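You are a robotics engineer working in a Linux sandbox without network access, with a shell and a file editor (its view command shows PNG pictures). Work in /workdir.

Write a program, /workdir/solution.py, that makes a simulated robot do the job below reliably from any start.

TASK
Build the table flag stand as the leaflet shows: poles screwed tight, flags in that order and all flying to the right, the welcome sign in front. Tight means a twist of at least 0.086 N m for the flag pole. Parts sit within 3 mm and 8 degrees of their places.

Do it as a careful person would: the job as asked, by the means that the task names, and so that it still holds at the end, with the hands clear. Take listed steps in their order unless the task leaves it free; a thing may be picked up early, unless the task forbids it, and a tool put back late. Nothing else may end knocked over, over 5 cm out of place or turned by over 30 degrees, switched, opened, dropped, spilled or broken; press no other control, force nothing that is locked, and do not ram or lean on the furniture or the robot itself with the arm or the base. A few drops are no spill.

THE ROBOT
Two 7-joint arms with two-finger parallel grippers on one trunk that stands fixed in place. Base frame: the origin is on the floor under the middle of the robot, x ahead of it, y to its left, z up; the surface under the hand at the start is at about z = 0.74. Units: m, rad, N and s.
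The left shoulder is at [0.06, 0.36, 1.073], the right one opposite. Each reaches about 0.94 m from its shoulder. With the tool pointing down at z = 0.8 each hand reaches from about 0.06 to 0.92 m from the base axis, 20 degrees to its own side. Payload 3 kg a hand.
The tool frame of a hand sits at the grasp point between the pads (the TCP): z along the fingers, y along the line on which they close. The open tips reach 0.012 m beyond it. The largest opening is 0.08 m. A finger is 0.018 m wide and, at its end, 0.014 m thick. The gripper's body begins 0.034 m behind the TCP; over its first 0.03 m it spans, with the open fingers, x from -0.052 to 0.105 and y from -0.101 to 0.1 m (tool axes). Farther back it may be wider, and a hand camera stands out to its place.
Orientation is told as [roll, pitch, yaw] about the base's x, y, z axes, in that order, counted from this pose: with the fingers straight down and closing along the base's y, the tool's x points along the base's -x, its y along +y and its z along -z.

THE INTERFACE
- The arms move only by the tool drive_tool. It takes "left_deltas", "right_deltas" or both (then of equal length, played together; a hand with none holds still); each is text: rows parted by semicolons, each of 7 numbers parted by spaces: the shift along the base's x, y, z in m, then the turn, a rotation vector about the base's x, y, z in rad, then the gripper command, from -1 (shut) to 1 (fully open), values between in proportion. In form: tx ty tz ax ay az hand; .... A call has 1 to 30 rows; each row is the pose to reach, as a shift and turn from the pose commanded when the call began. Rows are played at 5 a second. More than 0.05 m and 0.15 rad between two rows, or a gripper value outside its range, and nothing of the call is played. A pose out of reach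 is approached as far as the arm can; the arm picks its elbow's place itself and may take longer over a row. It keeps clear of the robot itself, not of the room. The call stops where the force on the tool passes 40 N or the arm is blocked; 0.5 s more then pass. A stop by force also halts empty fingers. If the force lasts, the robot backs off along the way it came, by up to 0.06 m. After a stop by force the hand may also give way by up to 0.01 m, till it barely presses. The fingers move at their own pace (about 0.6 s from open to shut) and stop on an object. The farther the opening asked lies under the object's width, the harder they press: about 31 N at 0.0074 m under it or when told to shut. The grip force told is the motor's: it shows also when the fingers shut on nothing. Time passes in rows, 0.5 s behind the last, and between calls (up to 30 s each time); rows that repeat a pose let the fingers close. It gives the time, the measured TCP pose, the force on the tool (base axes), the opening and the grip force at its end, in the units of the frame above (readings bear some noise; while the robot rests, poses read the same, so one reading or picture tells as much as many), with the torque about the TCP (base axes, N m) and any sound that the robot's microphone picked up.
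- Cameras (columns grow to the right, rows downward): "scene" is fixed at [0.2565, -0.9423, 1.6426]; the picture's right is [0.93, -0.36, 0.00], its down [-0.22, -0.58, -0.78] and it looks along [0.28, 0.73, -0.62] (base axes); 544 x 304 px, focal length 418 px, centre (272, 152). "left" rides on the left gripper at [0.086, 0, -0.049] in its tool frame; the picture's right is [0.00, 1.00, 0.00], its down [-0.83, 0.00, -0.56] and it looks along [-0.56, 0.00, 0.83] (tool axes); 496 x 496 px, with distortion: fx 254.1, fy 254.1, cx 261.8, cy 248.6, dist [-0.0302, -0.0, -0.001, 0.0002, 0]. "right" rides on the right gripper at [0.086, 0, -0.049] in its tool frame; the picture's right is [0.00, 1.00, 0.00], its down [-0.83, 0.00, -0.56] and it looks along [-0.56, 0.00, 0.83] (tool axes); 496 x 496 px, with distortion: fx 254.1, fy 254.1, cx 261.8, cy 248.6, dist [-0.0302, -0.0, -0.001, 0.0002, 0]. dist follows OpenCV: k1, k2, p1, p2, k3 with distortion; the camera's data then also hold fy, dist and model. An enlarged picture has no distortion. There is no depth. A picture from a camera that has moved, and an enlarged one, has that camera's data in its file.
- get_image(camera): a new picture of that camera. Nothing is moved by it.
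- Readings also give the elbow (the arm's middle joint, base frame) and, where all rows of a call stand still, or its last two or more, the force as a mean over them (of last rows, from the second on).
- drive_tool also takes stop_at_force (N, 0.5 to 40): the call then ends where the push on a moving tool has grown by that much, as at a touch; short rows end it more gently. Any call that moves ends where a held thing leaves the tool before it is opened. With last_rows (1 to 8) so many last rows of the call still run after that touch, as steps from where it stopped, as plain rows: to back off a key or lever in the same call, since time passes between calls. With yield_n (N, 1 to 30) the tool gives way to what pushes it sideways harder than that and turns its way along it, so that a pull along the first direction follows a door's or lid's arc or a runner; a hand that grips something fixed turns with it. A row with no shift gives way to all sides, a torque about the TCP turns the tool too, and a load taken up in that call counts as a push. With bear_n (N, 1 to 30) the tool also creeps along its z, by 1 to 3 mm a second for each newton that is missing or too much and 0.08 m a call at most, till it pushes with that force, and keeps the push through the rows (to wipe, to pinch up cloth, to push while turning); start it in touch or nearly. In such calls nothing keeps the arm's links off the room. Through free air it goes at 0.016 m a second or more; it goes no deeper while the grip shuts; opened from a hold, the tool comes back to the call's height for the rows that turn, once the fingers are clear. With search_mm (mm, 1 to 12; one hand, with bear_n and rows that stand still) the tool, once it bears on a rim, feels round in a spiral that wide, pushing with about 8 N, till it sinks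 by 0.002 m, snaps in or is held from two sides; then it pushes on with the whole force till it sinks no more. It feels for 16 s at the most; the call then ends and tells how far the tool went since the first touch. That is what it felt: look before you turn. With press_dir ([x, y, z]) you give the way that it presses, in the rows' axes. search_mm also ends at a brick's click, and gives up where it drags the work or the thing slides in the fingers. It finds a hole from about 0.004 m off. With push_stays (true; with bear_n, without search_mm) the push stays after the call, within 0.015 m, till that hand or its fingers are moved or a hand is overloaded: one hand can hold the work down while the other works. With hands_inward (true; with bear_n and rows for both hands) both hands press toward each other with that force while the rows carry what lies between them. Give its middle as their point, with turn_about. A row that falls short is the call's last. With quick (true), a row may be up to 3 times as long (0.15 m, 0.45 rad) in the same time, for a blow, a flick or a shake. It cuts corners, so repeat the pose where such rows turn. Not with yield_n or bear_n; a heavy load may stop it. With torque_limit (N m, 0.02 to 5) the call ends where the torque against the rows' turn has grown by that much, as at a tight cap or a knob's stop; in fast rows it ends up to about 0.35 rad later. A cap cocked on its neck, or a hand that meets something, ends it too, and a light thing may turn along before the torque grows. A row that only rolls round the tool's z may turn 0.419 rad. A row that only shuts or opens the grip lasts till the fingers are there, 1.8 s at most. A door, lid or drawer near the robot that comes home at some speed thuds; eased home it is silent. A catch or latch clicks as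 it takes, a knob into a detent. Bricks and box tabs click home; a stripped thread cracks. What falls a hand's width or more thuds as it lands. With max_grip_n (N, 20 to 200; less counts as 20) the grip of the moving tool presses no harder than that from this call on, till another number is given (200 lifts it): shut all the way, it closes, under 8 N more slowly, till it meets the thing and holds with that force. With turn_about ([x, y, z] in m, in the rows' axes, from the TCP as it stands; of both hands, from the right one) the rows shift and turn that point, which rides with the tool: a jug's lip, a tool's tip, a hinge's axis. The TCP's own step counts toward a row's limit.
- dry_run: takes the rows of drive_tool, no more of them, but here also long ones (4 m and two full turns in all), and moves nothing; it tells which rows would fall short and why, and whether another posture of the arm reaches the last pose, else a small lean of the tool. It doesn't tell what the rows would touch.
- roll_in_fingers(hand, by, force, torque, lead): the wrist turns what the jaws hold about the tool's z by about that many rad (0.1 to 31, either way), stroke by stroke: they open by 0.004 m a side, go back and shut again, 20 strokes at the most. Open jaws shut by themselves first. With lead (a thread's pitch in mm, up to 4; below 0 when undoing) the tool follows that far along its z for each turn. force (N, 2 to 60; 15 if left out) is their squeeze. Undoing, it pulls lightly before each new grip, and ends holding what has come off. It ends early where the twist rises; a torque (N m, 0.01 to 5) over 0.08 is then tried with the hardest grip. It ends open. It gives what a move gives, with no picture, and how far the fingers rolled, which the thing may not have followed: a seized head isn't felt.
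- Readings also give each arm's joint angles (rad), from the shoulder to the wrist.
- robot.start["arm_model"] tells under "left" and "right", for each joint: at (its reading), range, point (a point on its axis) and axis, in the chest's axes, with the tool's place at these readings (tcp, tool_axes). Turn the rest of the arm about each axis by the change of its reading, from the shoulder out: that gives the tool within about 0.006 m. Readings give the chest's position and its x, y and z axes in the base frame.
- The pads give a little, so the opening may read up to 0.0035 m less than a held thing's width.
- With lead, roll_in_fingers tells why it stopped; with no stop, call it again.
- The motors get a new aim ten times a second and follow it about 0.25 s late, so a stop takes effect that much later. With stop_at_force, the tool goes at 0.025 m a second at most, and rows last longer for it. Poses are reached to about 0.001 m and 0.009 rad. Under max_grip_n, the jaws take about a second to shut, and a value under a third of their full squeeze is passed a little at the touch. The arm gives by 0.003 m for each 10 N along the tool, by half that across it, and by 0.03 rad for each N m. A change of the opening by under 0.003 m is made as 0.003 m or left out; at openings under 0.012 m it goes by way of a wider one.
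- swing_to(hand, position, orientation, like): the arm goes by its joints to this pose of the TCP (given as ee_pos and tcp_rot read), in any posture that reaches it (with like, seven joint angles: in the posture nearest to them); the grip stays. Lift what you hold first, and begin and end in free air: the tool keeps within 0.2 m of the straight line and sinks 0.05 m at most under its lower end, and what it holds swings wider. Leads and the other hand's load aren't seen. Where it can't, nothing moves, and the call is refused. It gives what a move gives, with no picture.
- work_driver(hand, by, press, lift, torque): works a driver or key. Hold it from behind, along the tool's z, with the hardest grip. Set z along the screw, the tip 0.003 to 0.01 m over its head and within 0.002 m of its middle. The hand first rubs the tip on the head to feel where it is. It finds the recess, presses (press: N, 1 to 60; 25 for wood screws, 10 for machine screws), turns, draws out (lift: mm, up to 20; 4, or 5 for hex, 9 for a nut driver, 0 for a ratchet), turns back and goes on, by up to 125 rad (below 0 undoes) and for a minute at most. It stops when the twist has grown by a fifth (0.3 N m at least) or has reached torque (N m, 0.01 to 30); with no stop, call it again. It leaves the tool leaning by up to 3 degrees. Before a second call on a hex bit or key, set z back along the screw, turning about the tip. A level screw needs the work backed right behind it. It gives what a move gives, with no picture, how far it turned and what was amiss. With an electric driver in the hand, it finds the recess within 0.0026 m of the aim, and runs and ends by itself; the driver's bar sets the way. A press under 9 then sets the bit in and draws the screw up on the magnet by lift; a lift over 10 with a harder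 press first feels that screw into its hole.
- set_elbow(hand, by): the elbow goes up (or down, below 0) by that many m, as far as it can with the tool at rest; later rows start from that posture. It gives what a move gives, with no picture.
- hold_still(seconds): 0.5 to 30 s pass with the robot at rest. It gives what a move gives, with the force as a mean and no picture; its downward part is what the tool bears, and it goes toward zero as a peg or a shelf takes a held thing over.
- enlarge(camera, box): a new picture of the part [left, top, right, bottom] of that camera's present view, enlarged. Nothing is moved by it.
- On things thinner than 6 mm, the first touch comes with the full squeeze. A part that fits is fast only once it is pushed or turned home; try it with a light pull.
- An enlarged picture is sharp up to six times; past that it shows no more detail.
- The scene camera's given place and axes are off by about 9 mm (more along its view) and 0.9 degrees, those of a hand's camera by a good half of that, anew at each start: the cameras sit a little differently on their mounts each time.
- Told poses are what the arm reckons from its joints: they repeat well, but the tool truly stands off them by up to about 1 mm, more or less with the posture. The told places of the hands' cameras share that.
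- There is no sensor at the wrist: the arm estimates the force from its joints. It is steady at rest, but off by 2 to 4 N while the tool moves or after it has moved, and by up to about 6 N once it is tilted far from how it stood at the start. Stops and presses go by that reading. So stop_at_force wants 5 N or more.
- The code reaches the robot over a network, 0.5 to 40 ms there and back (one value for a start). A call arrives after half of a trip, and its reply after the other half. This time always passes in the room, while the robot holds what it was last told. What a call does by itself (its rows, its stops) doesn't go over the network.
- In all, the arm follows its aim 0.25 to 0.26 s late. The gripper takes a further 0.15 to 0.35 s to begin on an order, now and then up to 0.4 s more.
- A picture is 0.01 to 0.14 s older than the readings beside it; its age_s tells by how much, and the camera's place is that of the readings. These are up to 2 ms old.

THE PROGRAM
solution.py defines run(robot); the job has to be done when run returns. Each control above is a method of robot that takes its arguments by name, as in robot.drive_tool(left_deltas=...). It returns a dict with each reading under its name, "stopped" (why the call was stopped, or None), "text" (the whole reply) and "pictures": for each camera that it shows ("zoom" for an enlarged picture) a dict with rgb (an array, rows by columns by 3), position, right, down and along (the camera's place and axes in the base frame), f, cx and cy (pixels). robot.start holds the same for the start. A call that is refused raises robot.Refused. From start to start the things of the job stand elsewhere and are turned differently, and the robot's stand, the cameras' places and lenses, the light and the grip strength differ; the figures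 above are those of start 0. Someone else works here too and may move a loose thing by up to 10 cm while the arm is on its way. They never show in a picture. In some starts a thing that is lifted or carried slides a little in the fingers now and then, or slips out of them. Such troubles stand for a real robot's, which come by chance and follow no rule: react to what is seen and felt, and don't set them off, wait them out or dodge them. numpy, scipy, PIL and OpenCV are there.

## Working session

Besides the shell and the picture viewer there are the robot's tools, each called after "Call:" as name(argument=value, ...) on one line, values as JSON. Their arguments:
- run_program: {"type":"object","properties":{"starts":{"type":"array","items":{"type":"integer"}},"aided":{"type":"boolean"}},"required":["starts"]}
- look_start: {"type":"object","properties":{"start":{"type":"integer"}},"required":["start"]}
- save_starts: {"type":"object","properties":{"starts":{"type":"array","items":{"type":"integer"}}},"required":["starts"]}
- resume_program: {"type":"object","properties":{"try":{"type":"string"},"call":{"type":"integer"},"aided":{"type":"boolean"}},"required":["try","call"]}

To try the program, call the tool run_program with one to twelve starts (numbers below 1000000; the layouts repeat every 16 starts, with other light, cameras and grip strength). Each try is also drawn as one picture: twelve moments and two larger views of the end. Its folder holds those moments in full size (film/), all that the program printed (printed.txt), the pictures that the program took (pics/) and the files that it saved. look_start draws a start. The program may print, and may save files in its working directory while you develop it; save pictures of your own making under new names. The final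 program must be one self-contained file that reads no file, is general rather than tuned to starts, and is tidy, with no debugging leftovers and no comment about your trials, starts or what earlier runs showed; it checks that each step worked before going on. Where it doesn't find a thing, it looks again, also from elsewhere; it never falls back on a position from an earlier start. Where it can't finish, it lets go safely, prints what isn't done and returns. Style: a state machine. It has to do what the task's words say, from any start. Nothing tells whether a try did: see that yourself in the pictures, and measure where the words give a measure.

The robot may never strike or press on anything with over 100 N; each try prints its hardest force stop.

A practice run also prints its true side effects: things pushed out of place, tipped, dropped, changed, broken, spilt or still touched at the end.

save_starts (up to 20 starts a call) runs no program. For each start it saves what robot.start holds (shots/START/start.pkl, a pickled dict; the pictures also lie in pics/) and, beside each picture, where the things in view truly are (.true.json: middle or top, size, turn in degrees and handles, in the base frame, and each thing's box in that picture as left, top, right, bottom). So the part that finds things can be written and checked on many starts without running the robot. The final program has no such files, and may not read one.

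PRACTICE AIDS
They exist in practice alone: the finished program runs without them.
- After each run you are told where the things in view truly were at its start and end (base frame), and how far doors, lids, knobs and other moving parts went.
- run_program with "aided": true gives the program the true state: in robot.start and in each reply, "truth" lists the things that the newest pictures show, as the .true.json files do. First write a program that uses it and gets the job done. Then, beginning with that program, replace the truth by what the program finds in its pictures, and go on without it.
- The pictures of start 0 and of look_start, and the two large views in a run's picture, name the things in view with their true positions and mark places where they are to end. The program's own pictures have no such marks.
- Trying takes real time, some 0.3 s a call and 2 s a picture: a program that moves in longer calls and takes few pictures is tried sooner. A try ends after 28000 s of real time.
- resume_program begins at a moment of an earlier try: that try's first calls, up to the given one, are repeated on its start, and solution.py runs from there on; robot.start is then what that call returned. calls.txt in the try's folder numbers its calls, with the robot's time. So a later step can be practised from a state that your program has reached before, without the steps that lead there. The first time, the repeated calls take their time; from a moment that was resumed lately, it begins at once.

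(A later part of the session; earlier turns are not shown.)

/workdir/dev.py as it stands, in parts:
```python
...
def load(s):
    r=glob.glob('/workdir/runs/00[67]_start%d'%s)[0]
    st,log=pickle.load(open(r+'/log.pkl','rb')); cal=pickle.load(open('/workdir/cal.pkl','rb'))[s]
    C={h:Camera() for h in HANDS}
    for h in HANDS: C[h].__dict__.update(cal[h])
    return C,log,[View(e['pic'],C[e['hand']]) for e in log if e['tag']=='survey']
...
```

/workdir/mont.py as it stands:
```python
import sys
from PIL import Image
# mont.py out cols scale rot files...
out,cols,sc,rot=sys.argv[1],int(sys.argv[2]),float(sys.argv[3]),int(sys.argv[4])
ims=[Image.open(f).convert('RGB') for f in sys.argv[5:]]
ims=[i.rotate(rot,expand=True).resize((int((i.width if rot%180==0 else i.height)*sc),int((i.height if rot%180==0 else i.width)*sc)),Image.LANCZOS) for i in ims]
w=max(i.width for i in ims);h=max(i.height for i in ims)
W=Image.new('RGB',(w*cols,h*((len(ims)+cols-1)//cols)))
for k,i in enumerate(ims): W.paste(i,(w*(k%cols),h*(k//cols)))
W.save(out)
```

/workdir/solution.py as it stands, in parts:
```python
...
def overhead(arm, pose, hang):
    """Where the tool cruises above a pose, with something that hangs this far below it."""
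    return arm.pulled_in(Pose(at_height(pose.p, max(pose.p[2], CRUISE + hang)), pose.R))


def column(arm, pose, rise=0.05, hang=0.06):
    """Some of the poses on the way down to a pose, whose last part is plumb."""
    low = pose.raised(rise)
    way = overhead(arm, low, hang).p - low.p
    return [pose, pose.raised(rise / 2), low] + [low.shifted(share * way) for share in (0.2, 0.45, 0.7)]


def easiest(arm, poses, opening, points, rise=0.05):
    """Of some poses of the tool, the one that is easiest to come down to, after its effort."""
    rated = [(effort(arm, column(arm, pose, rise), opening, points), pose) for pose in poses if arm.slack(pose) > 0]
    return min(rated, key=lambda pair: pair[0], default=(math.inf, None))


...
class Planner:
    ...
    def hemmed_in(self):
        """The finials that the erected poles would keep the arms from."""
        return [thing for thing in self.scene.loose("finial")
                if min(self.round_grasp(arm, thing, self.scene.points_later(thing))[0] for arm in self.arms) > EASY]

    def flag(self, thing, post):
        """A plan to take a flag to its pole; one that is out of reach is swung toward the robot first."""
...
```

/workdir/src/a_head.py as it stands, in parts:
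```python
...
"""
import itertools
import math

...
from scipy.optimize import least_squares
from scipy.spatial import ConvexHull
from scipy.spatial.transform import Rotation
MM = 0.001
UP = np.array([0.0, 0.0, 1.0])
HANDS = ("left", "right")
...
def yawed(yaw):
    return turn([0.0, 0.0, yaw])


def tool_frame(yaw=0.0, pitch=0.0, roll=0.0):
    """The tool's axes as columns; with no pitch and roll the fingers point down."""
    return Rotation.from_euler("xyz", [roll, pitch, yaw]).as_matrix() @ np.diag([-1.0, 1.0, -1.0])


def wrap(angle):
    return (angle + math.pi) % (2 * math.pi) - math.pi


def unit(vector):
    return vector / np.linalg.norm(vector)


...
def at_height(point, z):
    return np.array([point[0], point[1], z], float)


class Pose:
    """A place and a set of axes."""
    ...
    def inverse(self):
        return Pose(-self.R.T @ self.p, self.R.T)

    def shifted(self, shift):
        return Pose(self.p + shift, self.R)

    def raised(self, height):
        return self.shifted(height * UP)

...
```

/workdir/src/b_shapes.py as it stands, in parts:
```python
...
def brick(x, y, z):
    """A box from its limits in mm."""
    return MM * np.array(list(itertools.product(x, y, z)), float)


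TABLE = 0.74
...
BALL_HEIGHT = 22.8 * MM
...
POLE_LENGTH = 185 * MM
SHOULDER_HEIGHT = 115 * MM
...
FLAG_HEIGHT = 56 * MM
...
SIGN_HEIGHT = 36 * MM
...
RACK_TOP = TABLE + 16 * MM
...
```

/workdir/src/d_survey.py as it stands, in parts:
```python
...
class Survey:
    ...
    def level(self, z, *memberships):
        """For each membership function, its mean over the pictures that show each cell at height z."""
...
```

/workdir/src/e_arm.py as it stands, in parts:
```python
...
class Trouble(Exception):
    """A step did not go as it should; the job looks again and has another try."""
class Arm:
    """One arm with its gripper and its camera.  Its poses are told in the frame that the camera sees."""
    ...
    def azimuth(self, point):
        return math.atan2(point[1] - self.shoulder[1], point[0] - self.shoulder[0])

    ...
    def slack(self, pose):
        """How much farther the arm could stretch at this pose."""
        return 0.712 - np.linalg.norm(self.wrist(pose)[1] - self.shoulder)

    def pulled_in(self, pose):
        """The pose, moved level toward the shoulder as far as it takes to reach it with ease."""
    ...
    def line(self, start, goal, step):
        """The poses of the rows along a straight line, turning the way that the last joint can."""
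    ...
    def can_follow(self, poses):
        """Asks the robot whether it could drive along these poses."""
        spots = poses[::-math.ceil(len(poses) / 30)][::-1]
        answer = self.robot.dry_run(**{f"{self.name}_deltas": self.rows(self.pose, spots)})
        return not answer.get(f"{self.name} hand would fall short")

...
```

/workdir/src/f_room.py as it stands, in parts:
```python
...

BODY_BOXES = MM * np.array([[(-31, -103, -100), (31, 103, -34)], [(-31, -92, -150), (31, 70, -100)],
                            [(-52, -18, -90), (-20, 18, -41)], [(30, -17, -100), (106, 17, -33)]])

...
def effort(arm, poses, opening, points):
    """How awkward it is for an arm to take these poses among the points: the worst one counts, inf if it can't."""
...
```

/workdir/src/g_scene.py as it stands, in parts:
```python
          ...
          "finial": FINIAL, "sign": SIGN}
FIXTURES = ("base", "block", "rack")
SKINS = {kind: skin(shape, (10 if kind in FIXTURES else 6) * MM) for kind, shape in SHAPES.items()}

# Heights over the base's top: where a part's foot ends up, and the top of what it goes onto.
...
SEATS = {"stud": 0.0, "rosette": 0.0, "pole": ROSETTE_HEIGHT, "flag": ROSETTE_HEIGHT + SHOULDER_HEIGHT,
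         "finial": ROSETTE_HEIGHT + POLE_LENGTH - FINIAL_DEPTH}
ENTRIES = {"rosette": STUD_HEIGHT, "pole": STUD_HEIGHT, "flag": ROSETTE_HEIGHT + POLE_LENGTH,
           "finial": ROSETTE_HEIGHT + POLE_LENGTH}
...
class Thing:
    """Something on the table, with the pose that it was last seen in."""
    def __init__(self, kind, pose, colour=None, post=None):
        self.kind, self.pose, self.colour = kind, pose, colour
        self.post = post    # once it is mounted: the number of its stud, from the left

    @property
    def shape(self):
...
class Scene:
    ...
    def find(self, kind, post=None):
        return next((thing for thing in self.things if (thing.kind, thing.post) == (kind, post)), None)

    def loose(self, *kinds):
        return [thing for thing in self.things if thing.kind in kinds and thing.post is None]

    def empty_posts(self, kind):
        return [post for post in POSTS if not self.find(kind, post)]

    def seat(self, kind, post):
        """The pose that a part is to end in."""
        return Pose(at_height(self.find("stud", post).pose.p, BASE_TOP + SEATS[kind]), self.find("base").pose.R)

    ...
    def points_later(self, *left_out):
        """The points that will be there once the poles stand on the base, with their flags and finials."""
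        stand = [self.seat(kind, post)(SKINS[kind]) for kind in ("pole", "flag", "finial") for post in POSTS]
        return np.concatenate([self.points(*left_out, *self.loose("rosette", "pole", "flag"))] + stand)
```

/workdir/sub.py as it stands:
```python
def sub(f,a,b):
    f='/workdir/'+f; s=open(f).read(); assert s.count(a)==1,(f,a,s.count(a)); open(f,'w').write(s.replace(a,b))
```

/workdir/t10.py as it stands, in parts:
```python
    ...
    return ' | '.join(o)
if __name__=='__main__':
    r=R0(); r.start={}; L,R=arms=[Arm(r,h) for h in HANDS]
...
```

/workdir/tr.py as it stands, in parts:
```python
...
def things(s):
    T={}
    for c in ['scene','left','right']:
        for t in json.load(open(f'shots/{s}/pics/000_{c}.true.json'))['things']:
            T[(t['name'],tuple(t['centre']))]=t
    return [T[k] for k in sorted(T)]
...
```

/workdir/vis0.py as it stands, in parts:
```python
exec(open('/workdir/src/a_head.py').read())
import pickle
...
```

Call:
resume_program(try="019_start4", call=323)

```text
start 4: the program ran to its end; ended at 1029 s after 7 calls; force stops 0; side effects: none; picture: runs/020_start4/film.png
truly, at the start (base frame, m): weighted flag base middle [0.508, 0.063, 0.764], turned -94.0 degrees; rosette middle [0.769, 0.058, 0.744], turned 90.0 degrees; table flag middle [0.82, -0.078, 0.784], turned -94.0 degrees; ball finial middle [0.637, -0.221, 0.755], turned -29.0 degrees; rosette middle [0.64, 0.57, 0.744], turned -47.0 degrees; table flag middle [0.78, -0.075, 0.784], turned -94.0 degrees; ball finial middle [0.581, -0.193, 0.755], turned 134.0 degrees; rosette middle [0.534, 0.409, 0.744], turned 35.0 degrees; table flag middle [0.74, -0.073, 0.784], turned -94.0 degrees; ball finial middle [0.731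, -0.234, 0.755], turned 157.0 degrees; rosette middle [0.386, 0.277, 0.744], turned 59.0 degrees; table flag middle [0.7, -0.07, 0.784], turned -94.0 degrees; ball finial middle [0.451, -0.266, 0.755], turned 25.0 degrees; welcome sign middle [0.655, -0.073, 0.764], turned -94.0 degrees; flag pole middle [0.66, 0.457, 0.839], turned 98.0 degrees; flag pole middle [0.729, 0.466, 0.839], turned 98.0 degrees
truly, at the end (base frame, m): weighted flag base middle [0.508, 0.064, 0.764], turned -94.0 degrees; rosette middle [0.506, -0.086, 0.774], turned 120.0 degrees; table flag middle [0.82, -0.077, 0.784], turned -94.0 degrees; ball finial middle [0.637, -0.221, 0.755], turned -29.0 degrees; rosette middle [0.525, 0.213, 0.774], turned -47.0 degrees; table flag middle [0.78, -0.075, 0.784], turned -94.0 degrees; ball finial middle [0.581, -0.193, 0.755], turned 134.0 degrees; rosette middle [0.519, 0.114, 0.774], turned -25.0 degrees; table flag middle [0.51, -0.026, 0.921], turned -94.0 degrees; ball finial middle [0.731, -0.234, 0.755], turned 157.0 degrees; rosette middle [0.513, 0.013, 0.774], turned 53.0 degrees; table flag middle [0.503, -0.126, 0.921], turned -95.0 degrees; ball finial middle [0.451, -0.266, 0.755], turned 25.0 degrees; welcome sign middle [0.655, -0.072, 0.764], turned -94.0 degrees; flag pole middle [0.506, -0.087, 0.871], turned 21.0 degrees; flag pole middle [0.526, 0.213, 0.871], turned 54.0 degrees
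```

```bash
cd /workdir; python mont.py v/a.png 2 1.6 0 runs/020_start4/hand0.png runs/020_start4/hand1.png
```

```text
(no output)
```

View /workdir/v/a.png

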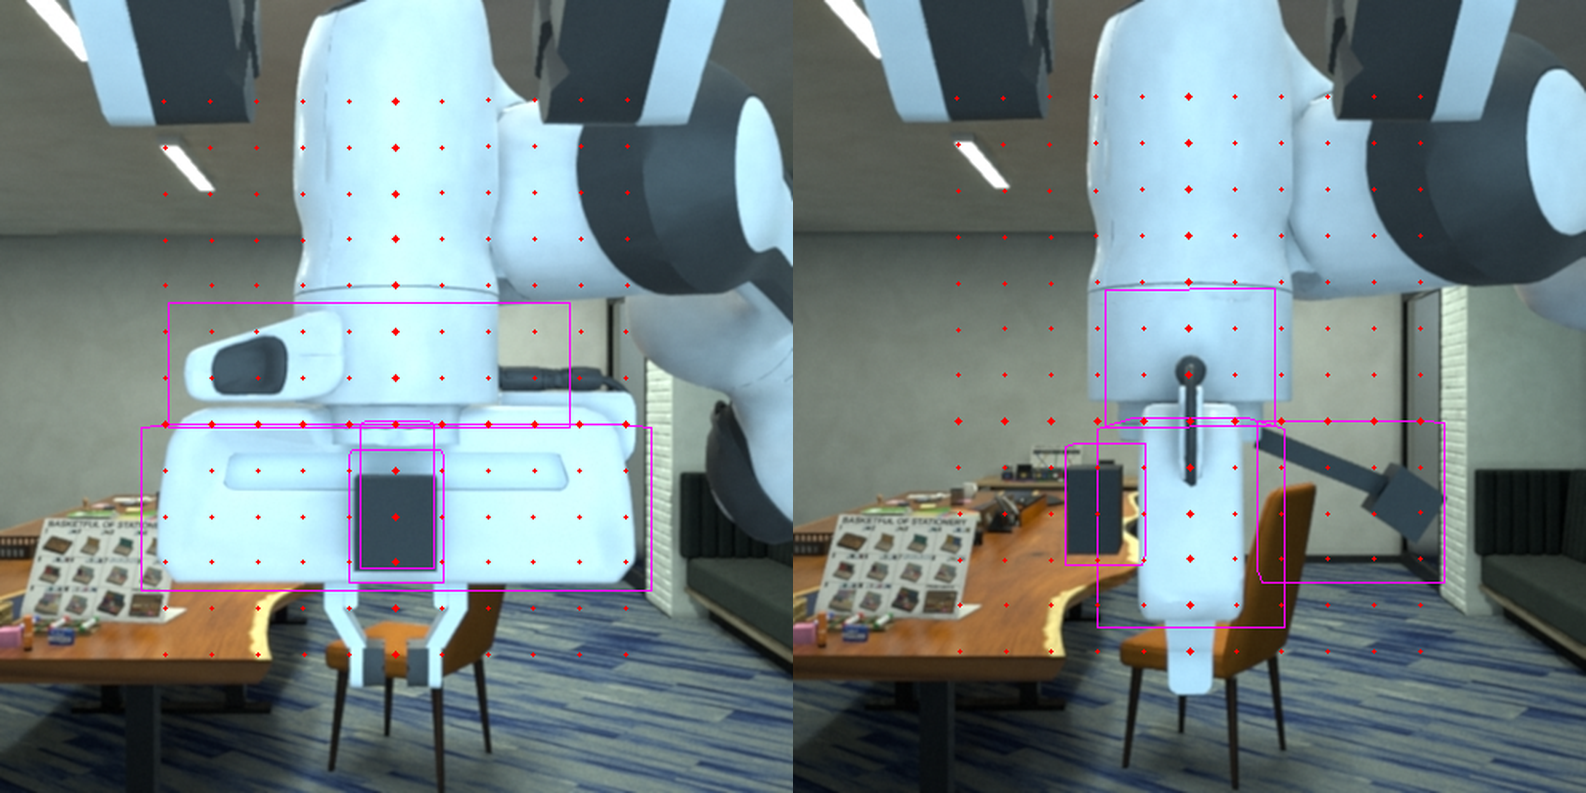

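```bash
cd /workdir; cat > src/h_plan.py <<'E'


# ------------------------------------------------------------------ planning
# A grip is the pose of the tool in the frame of the part that it holds.

YAWS = np.radians(np.arange(0, 360, 15))
WIDE = {"rosette": 50 * MM, "pole": 26 * MM, "flag": 24 * MM, "finial": 32 * MM, "sign": 20 * MM}
CRUISE = TABLE + 0.26       # whatever is above this height passes over everything
EASY = 2.0                  # an effort below this leaves room to spare


def grip_for(kind, yaw=0.0, pitch=0.0, along=0.0):
    tips = 12 * MM * math.cos(pitch) + 9 * MM * abs(math.sin(pitch))
    height = {"rosette": tips + 2 * MM, "pole": POLE_LENGTH - 16 * MM, "flag": FLAG_HEIGHT - 4 * MM,
              "finial": BALL_HEIGHT, "sign": SIGN_HEIGHT - 1 * MM}[kind]
    return Pose([along, 0, height], tool_frame(yaw, pitch))


def fitting_grips(kind):
    """The upright grips in which a part can be fitted."""
    return [grip_for(kind, yaw) for yaw in ((0,) if kind in ROUND else (0, math.pi))]


def fetching_grips(kind):
    """Grips that only serve to bring a part nearer: leaning ones, and for a flag those on its panel."""
    pitches = np.radians([0, 15, 25, 35, 45, -15, -25])
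    if kind != "flag":
        return [grip_for(kind, 0, pitch) for pitch in pitches]
    return [grip_for(kind, *way) for way in itertools.product((0, math.pi), pitches, (0, 0.03, 0.05, 0.07))]


def holds(kind, pose, grip):
    """The poses in which the tool can hold a part that has this pose; a round part may be turned."""
    return [spun(pose, yaw) @ grip for yaw in (YAWS if kind in ROUND else (0,))]


def overhead(arm, pose, hang):
    """Where the tool cruises above a pose, with something that hangs this far below it."""
    return arm.pulled_in(Pose(at_height(pose.p, max(pose.p[2], CRUISE + hang)), pose.R))


def column(arm, pose, rise=0.05, hang=0.06):
    """Some of the poses on the way down to a pose, whose last part is plumb."""
    low = pose.raised(rise)
    way = overhead(arm, low, hang).p - low.p
    return [pose, pose.raised(rise / 2), low] + [low.shifted(share * way) for share in (0.2, 0.45, 0.7)]


def cheapest(rated, nothing=(math.inf, None)):
    return min(rated, key=lambda item: item[0], default=nothing)


def easiest(arm, poses, opening, points, rise=0.05):
    """Of some poses of the tool, the one that is easiest to come down to, after its effort."""
    return cheapest((effort(arm, column(arm, pose, rise), opening, points), pose) for pose in poses if arm.slack(pose) > 0)


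def withdrawn(pose, distance):
    """A leaning tool's pose, drawn back on the level."""
    return pose.shifted(-distance * unit(at_height(pose.R[:, 2], 0)))


def pushing(flag_pose, axes, gap):
    """The pose in which shut fingers stand this far behind a flag's panel."""
    corners = brick((-9, 9), (-14, 14), (0, 12)) @ axes.T
    return Pose(flag_pose([0.06, gap - (corners @ flag_pose.R[:, 1]).min(), FLAG_HEIGHT]), axes)


# How a part is to be taken.  It goes to its post, or only nearer if that is None;
# swing tells how far a flag has to be pushed round on its peg first.
Plan = collections.namedtuple("Plan", "cost arm thing grasp post swing", defaults=[None] * 4 + [0.0])
NO_PLAN = Plan(math.inf)


class Planner:
    def __init__(self, scene, arms):
        self.scene, self.arms = scene, arms

    def grasp(self, arm, thing, grip, points):
        """The easiest pose of the tool for taking a part, after its effort."""
        if thing.kind == "flag":
            points = np.r_[points, thing.points]
        return easiest(arm, holds(thing.kind, thing.pose, grip), WIDE[thing.kind], points)

    def delivery(self, arm, kind, grip, post, part=None):
        """The easiest pose of the tool with a part just over its seat, after its effort."""
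        points = self.scene.points(part, *self.scene.on_post(post))
        poses = holds(kind, self.scene.seat(kind, post).raised(3 * MM), grip)
        return easiest(arm, poses, WIDE[kind], points, ENTRIES[kind] - SEATS[kind] + 20 * MM)

    def direct(self, things, post):
        """The best plan to take one of some like parts straight to a post."""
        plans, kind = [], things[0].kind
        for arm, grip in itertools.product(self.arms, fitting_grips(kind)):
            delivery = self.delivery(arm, kind, grip, post)[0]
            for thing in things if delivery < math.inf else ():
                cost, grasp = self.grasp(arm, thing, grip, self.scene.points(thing))
                # Parts far to the right go first, while there are posts that the right arm reaches.
                first = 4 * (thing.pose.p[1] - min(other.pose.p[1] for other in things)) if kind != "pole" else 0.0
                plans.append(Plan(cost + delivery + min(first, 1.5), arm, thing, grasp, post))
        return cheapest(plans, NO_PLAN)

    def swings(self, thing):
        """The angles by which a flag in the rack can be swung toward the robot without striking anything."""
        rack = self.scene.find("rack")
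        if thing.kind != "flag" or thing.pose.p[2] < RACK_TOP - 5 * MM:
            return []
        points = self.scene.points(thing, rack)
        points = points[np.linalg.norm(points - thing.pose.p, axis=1) < 0.13]
        free = []
        for swing in wrap(rack.pose.yaw - thing.pose.yaw - np.radians([20, 35, 50, 62, 74])):
            own = spun(thing.pose, swing).inverse()(points)
            if np.linalg.norm(own - np.clip(own, (0, 0, 0), (0.085, 0, FLAG_HEIGHT)), axis=1).min(initial=1) < 9 * MM:
                break
            free += [swing] if swing < -0.2 else []
        return free

    def fetch(self, things):
        """The best plan to bring one of some parts nearer."""
        plans = []
        for thing in things:
            points = self.scene.points(thing)
            for swing in [0.0] + self.swings(thing):
                swung = Thing(thing.kind, spun(thing.pose, swing))
                for arm, grip in itertools.product(self.arms, fetching_grips(thing.kind)):
                    cost, grasp = self.grasp(arm, swung, grip, points)
                    plans.append(Plan(cost + 15 * grip.p[0] + 0.7 * bool(swing), arm, thing, grasp, None, swing))
        return cheapest(plans, NO_PLAN)

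    def next_move(self, things, post):
        """A plan that brings one of the parts to a post, or else nearer to it."""
        plan = self.direct(things, post)
        if plan.cost > 2 * EASY:
            fetch = self.fetch([thing for thing in things if not thing.fetched])
            if fetch.cost + 1.0 < plan.cost:
                return fetch
        if plan.cost == math.inf:
            raise Trouble(f"no arm can bring a {things[0].kind} to its post")
        return plan

    def hemmed_in(self):
        """The finials that the erected poles would keep the arms from."""
        return [thing for thing in self.scene.loose("finial") if not thing.fetched and all(
            self.grasp(arm, thing, grip_for("finial"), self.scene.points_later(thing))[0] > EASY for arm in self.arms)]

    def free_spots(self, thing):
        """Places on the bare table between the arms, the best first."""
        points = np.concatenate([self.scene.points(thing), self.scene.points_later(thing)])[:, :2]
        spots = [np.array([x, y, TABLE]) for x in np.arange(0.35, 0.72, 0.03) for y in np.arange(-0.3, 0.46, 0.03)]
        rooms = [np.linalg.norm(points - spot[:2], axis=1).min() for spot in spots]
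        order = np.argsort([abs(spot[1]) + 0.5 * abs(spot[0] - 0.42) - 3 * min(room, 0.08) for spot, room in zip(spots, rooms)])
        return [spots[k] for k in order if rooms[k] > 0.04]

    def put_down(self, arm, thing, grip, post):
        """The pose in which a held part is best left on the table, to go on from there with ease."""
        kind, now = thing.kind, self.scene.points(thing)
        then = self.scene.points_later(thing) if kind == "finial" else now
        takers = [(taker, taking) for taker in self.arms for taking in fitting_grips(kind)]
        if kind == "flag":
            takers = [way for way in takers if self.delivery(way[0], kind, way[1], post, thing)[0] < 1.5 * EASY]
        best = math.inf, None
        for spot in self.free_spots(thing)[:60]:
            poses = [spun(Pose(spot), yaw) for yaw in YAWS]
            rated = [(easiest(arm, [pose @ grip], WIDE[kind], now)[0], pose) for pose in poses]
            for cost, pose in sorted(rated, key=lambda item: item[0])[:1 if kind in ROUND else 8]:
                there = Thing(kind, pose)
                if cost < best[0] and KDTree(now).query(there.points)[0].min() > 0.02:
                    onward = [self.grasp(taker, there, taking, then)[0] for taker, taking in takers]
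                    best = cheapest([best, (max(cost - 0.5, (max if kind in ROUND else min)(onward, default=9)), pose)])
            if best[0] < EASY:
                break
        if best[1] is None:
            raise Trouble(f"there is no room to put a {kind} down")
        return best[1]

    def swing_stroke(self, flag, swing):
        """The arm that pushes a flag round on its peg, and its poses."""
        points, rated = self.scene.points(flag), []
        for arm, yaw, pitch in itertools.product(self.arms, YAWS, np.radians([0, 15, 30, -15, -25])):
            axes = tool_frame(yaw, pitch)
            poses = [pushing(flag.pose, axes, 7 * MM)]
            poses += [pushing(spun(flag.pose, angle), axes, 0.0) for angle in np.linspace(0, swing, 11)]
            cost = easiest(arm, poses[:1], 0.0, np.r_[points, flag.points])[0]
            if cost < math.inf:
                rated.append((max(cost, effort(arm, poses[6:7] + column(arm, poses[-1]), 0.0, points)), arm, poses))
        cost, arm, poses = cheapest(rated, (math.inf, None, None))
        if cost == math.inf:
            raise Trouble("no arm can swing a flag round")
        return arm, poses

    def wrench_stroke(self, arm, pole):
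        """The poses of a tightening stroke, with the tool leaning far enough for its body to pass the pole's tip."""
        point, points = pole.pose.p + (SHOULDER_HEIGHT - 12 * MM) * UP, self.scene.points(pole)
        rated = []
        for yaw in arm.azimuth(point) + np.radians(np.arange(-90, 121, 15)):
            stroke = [Pose(point, tool_frame(yaw - angle, -1.1)) for angle in np.arange(0, 0.41, 0.05)]
            cost = effort(arm, stroke[::4] + column(arm, withdrawn(stroke[0], 0.06)), 30 * MM, points)
            rated.append((cost + 0.3 * abs(yaw - 0.2 - arm.azimuth(point)), stroke))
        for cost, stroke in sorted(rated, key=lambda item: item[0]):
            if cost < math.inf and arm.can_follow(arm.line(arm.pose, stroke[0], Arm.TRAVEL) + stroke):
                return stroke
        raise Trouble("there is no room to tighten a pole")
E
python - <<'E'
from sub import sub
sub('src/a_head.py','import itertools\n','import collections\nimport itertools\n')
sub('src/a_head.py','import ConvexHull','import ConvexHull, KDTree')
open('src/a_head.py','a').write('''

def spun(pose, angle):
    """A pose turned about its own z."""
    return Pose(pose.p, pose.R @ yawed(angle))
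''')
sub('src/g_scene.py','FIXTURES = ("base", "block", "rack")\n','FIXTURES = ("base", "block", "rack")\nROUND = ("rosette", "pole", "finial")\n')
sub('src/g_scene.py','''        self.post = post    # once it is mounted: the number of its stud, from the left
''','''        self.post = post        # once it is mounted: the number of its stud, from the left
        self.fetched = False    # whether it has been brought nearer
''')
sub('src/g_scene.py','''    def empty_posts(''','''    def on_post(self, post):
        return [thing for thing in self.things if thing.post == post]

    def empty_posts(''')
sub('src/f_room.py','''BODY_BOXES = MM * np.array([[(-31, -103, -100), (31, 103, -34)], [(-31, -92, -150), (31, 70, -100)],
                            [(-52, -18, -90), (-20, 18, -41)], [(30, -17, -100), (106, 17, -33)]])''',
'''BODY_BOXES = MM * np.array([[(-24, -101, -70), (24, 101, -34)], [(-31, -102, -135), (31, 102, -70)],
                            [(-52, -18, -90), (-20, 18, -41)], [(24, -9, -100), (75, 9, -55)],
                            [(70, -17, -88), (108, 17, -40)]])''')
E
cat > t9.py <<'E'
from dev import *
import os,copy
class R0: pass
def scene_of(s):
    f='v/scene%d.pkl'%s
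    cl,T=pickle.load(open(f,'rb')); sc=Scene(); sc.clutter=cl; sc.things=[Thing(k,Pose(**p),c,po) for k,p,c,po in T]; return sc
if __name__=='__main__':
  for s in [int(a) for a in sys.argv[1:]]:
    sc=scene_of(s); r=R0(); r.start={}; arms=[Arm(r,h) for h in HANDS]; P=Planner(sc,arms); out=[]; t0=time.time()
    def do(p,post):
        t=p.thing; n=(t.colour or t.kind)[:3]
        if p.swing:
            a,_=P.swing_stroke(t,p.swing); t.pose=spun(t.pose,p.swing); out.append('swing%s%.0f'%(a.name[0].upper(),math.degrees(p.swing)))
        elif p.post is None:
            g=t.pose.inverse()@p.grasp; q=P.put_down(p.arm,t,g,post)
            out.append('[%s %s%.1f t%.0f x%.0f >%.2f,%.2f]'%(n,p.arm.name[0].upper(),p.cost,math.degrees(p.grasp.lean),g.p[0]*1000,*q.p[:2])); t.pose=q; t.fetched=True
        else: out.append('%s%d%s%.1f'%(n,post,p.arm.name[0].upper(),p.cost)); t.post=post; t.pose=sc.seat(t.kind,post)
    try:
      for kind in('rosette','pole','flag','finial'):
        if kind=='pole':
            while P.hemmed_in():
                p=P.fetch(P.hemmed_in())
                if p.cost==math.inf: out.append('NOFETCH'); break
                do(p,None)
        while sc.empty_posts(kind):
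            post=sc.empty_posts(kind)[-1]
            T=[t for t in sc.loose(kind) if t.colour in(None,('blue','yellow','red','green')[post])]
            do(P.next_move(T,post),post)
    except Trouble as e: out.append('FAIL '+str(e))
    print(s,*out,'%.0fs'%(time.time()-t0),flush=True)
E
(python t9.py 0 1 2 3 4 5 6 > v/o1.txt &  python t9.py 8 9 10 12 13 14 15 > v/o2.txt; wait); cat v/o1.txt v/o2.txt
```

```text
0 ros3R1.3 ros2L1.5 [ros L1.5 t25 x0 >0.41,-0.00] ros1R1.3 [ros L1.5 t25 x0 >0.41,-0.00] ros0L1.3 [fin R0.2 t0 x0 >0.41,-0.00] [fin L0.6 t0 x0 >0.47,-0.06] [fin L0.6 t15 x0 >0.41,0.09] pol3L0.3 pol2L0.3 pol1L0.3 pol0L0.0 gre3R0.7 [red R1.6 t0 x50 >0.47,-0.00] red2R0.9 swingR-50 [yel R1.6 t0 x70 >0.47,-0.00] yel1R1.0 FAIL no arm can swing a flag round 38s
1 ros3L1.7 ros2L1.7 ros1L1.4 ros0L1.5 [fin L0.7 t15 x0 >0.41,-0.00] pol3L0.3 pol2L0.3 pol1L0.3 pol0L0.2 gre3R0.6 red2R1.3 [yel R0.7 t0 x0 >0.41,0.09] yel1L0.9 swingR-62 [blu R1.2 t0 x50 >0.41,0.09] blu0L0.6 fin3R0.5 fin2R0.6 fin1L0.3 fin0L0.3 27s
2 ros3L1.9 ros2R1.7 ros1L1.6 ros0R2.0 [fin L0.2 t0 x0 >0.41,-0.00] [fin R0.5 t0 x0 >0.41,0.09] pol3L0.3 pol2L0.3 pol1L0.2 pol0L0.0 gre3R0.6 [red R1.4 t0 x50 >0.35,-0.06] red2R1.0 [yel R1.1 t0 x30 >0.35,-0.06] yel1R1.0 blu0R2.7 fin3R0.2 fin2L0.4 fin1L0.4 fin0L0.2 41s
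3 ros3R1.5 ros2R1.6 ros1L1.5 ros0L2.1 [fin R0.6 t0 x0 >0.41,-0.00] pol3L0.3 pol2L0.3 pol1L0.3 pol0L0.0 gre3R2.2 red2R0.9 [yel R1.3 t0 x30 >0.41,0.09] yel1R0.9 [blu R1.8 t0 x30 >0.41,0.09] blu0L0.6 fin3R0.2 fin2R0.2 fin1R0.4 fin0L0.2 27s
4 ros3L1.4 ros2R1.3 ros1L1.2 ros0L1.3 [fin R0.3 t0 x0 >0.38,-0.00] [fin R0.2 t0 x0 >0.38,0.09] pol3L0.4 pol2L0.3 pol1L0.2 pol0L0.0 gre3R0.6 red2R1.0 swingR-62 yel1R2.0 FAIL no arm can swing a flag round 24s
5 ros3L2.7 ros2L2.7 ros1L3.3 [ros R2.3 t15 x0 >0.38,-0.00] ros0L1.4 [fin R0.3 t0 x0 >0.38,-0.00] [fin L0.3 t0 x0 >0.41,-0.09] pol3L0.4 pol2L0.3 pol1L0.2 pol0L0.0 gre3R0.7 red2L0.9 yel1L1.7 swingR-74 [blu L1.1 t0 x30 >0.38,0.09] blu0L0.8 fin3R0.3 fin2R0.4 fin1L0.8 [fin R0.6 t15 x0 >0.38,-0.00] fin0L0.4 19s
6 ros3L1.2 ros2L1.3 ros1L1.6 ros0L1.3 pol3L0.3 pol2L0.3 pol1L0.2 pol0L0.0 gre3R1.3 red2R2.0 swingR-50 [yel R1.4 t0 x50 >0.44,-0.00] yel1L0.9 FAIL no arm can swing a flag round 8s
8 ros3L1.8 ros2L1.8 ros1L1.9 ros0L1.5 [fin L0.3 t0 x0 >0.44,0.03] pol3L0.4 pol2L0.2 pol1L0.2 pol0L0.0 gre3R1.8 red2R0.9 swingR-74 yel1R1.0 FAIL no arm can swing a flag round 21s
9 ros3L1.4 ros2L2.6 [ros L2.0 t25 x0 >0.41,-0.00] ros1L1.2 [ros L2.2 t15 x0 >0.41,-0.00] ros0L1.5 [fin R2.2 t15 x0 >0.41,-0.00] pol3L0.3 pol2L0.3 pol1L0.3 pol0L0.0 gre3R0.6 [red R1.3 t0 x50 >0.50,-0.00] red2L0.9 [yel R1.5 t15 x30 >0.50,-0.00] yel1L0.9 [blu R1.0 t0 x0 >0.50,-0.00] blu0L0.6 fin3R0.5 fin2R0.6 fin1L0.2 fin0L0.2 21s
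10 ros3R1.2 ros2L2.0 ros1L2.7 [ros L2.0 t25 x0 >0.53,-0.00] ros0L1.3 NOFETCH pol3L0.4 pol2L0.3 pol1L0.3 pol0L0.2 [gre R0.5 t0 x0 >0.56,-0.00] gre3L0.8 [red R0.6 t0 x0 >0.56,-0.00] red2L1.1 [yel R0.5 t0 x0 >0.56,-0.00] yel1L1.1 blu0R1.2 fin3R0.3 fin2R0.4 fin1R0.4 FAIL no arm can bring a finial to its post 27s
12 ros3L1.5 ros2L1.1 ros1L2.1 ros0L3.2 [fin L0.3 t0 x0 >0.35,-0.03] pol3L0.3 pol2L0.3 pol1L0.3 pol0L0.1 gre3L1.1 [red R0.6 t0 x0 >0.56,-0.00] red2L1.4 swingR-74 yel1R3.0 swingR-62 [blu R1.2 t0 x50 >0.56,-0.00] blu0L1.4 fin3L0.3 fin2R0.2 fin1R0.5 fin0L0.5 31s
13 ros3L1.8 ros2L1.3 ros1L2.4 [ros L1.4 t15 x0 >0.41,-0.00] ros0L1.3 [fin L1.0 t15 x0 >0.41,-0.00] [fin L1.3 t15 x0 >0.50,-0.00] pol3L0.3 pol2L0.3 pol1L0.2 pol0L0.0 gre3R0.6 red2L1.2 yel1L1.7 swingR-35 [blu R1.5 t15 x30 >0.41,0.09] blu0L0.6 fin3R0.7 fin2L0.3 fin1L0.4 fin0L0.5 20s
14 ros3L1.7 ros2L1.9 ros1L1.4 [ros L1.0 t15 x0 >0.41,-0.00] ros0R1.3 [fin L1.7 t15 x0 >0.41,-0.06] pol3L0.3 pol2L0.3 pol1L0.2 pol0L0.0 gre3R0.6 red2R1.0 yel1R1.1 blu0R2.7 fin3R0.6 fin2R0.5 fin1R0.6 fin0L1.8 26s
15 ros3R1.5 ros2R1.8 ros1L1.6 ros0R2.0 [fin R0.5 t0 x0 >0.41,-0.00] [fin L0.5 t0 x0 >0.41,0.09] pol3L0.5 pol2L0.3 pol1L0.2 pol0L0.0 gre3R1.9 red2R0.9 yel1R1.0 swingR-74 blu0R2.1 fin3R0.6 fin2R0.2 fin1L0.3 fin0L0.2 21s
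```

```bash
cd /workdir; ls; wc -l src/*.py; cat build.py sub.py
```

```text
build.py
cal.pkl
dev.py
lib0.py
mont.py
o_log.py
o_meas.py
o_x.py
pics
runs
shots
solution.py
src
start0
sub.py
t1.py
t10.py
t2.py
t3.py
t4.py
t5.py
t6.py
t7.py
t8.py
t9.py
tr.py
v
vis0.py
   98 src/a_head.py
   52 src/b_shapes.py
  239 src/c_vision.py
  176 src/d_survey.py
  160 src/e_arm.py
   71 src/f_room.py
   77 src/g_scene.py
  202 src/h_plan.py
  216 src/j_work.py
   63 src/k_job.py
 1354 total
import glob,sys
# build.py [overlay files...] [runs/X/job_N.pkl]
s=''.join(open(f).read() for f in sorted(glob.glob('/workdir/src/*.py')))
for f in sys.argv[1:]:
    s+='\n\n'+('RESUME=(%d,%r)\n'%(int(f[:-4].split('_')[-1]),open(f,'rb').read()) if f.endswith('.pkl') else open(f).read())
open('/workdir/solution.py','w').write(s)
compile(s,'solution.py','exec'); print(len(s.splitlines()),'lines')
def sub(f,a,b):
    f='/workdir/'+f; s=open(f).read(); assert s.count(a)==1,(f,a,s.count(a)); open(f,'w').write(s.replace(a,b))
```

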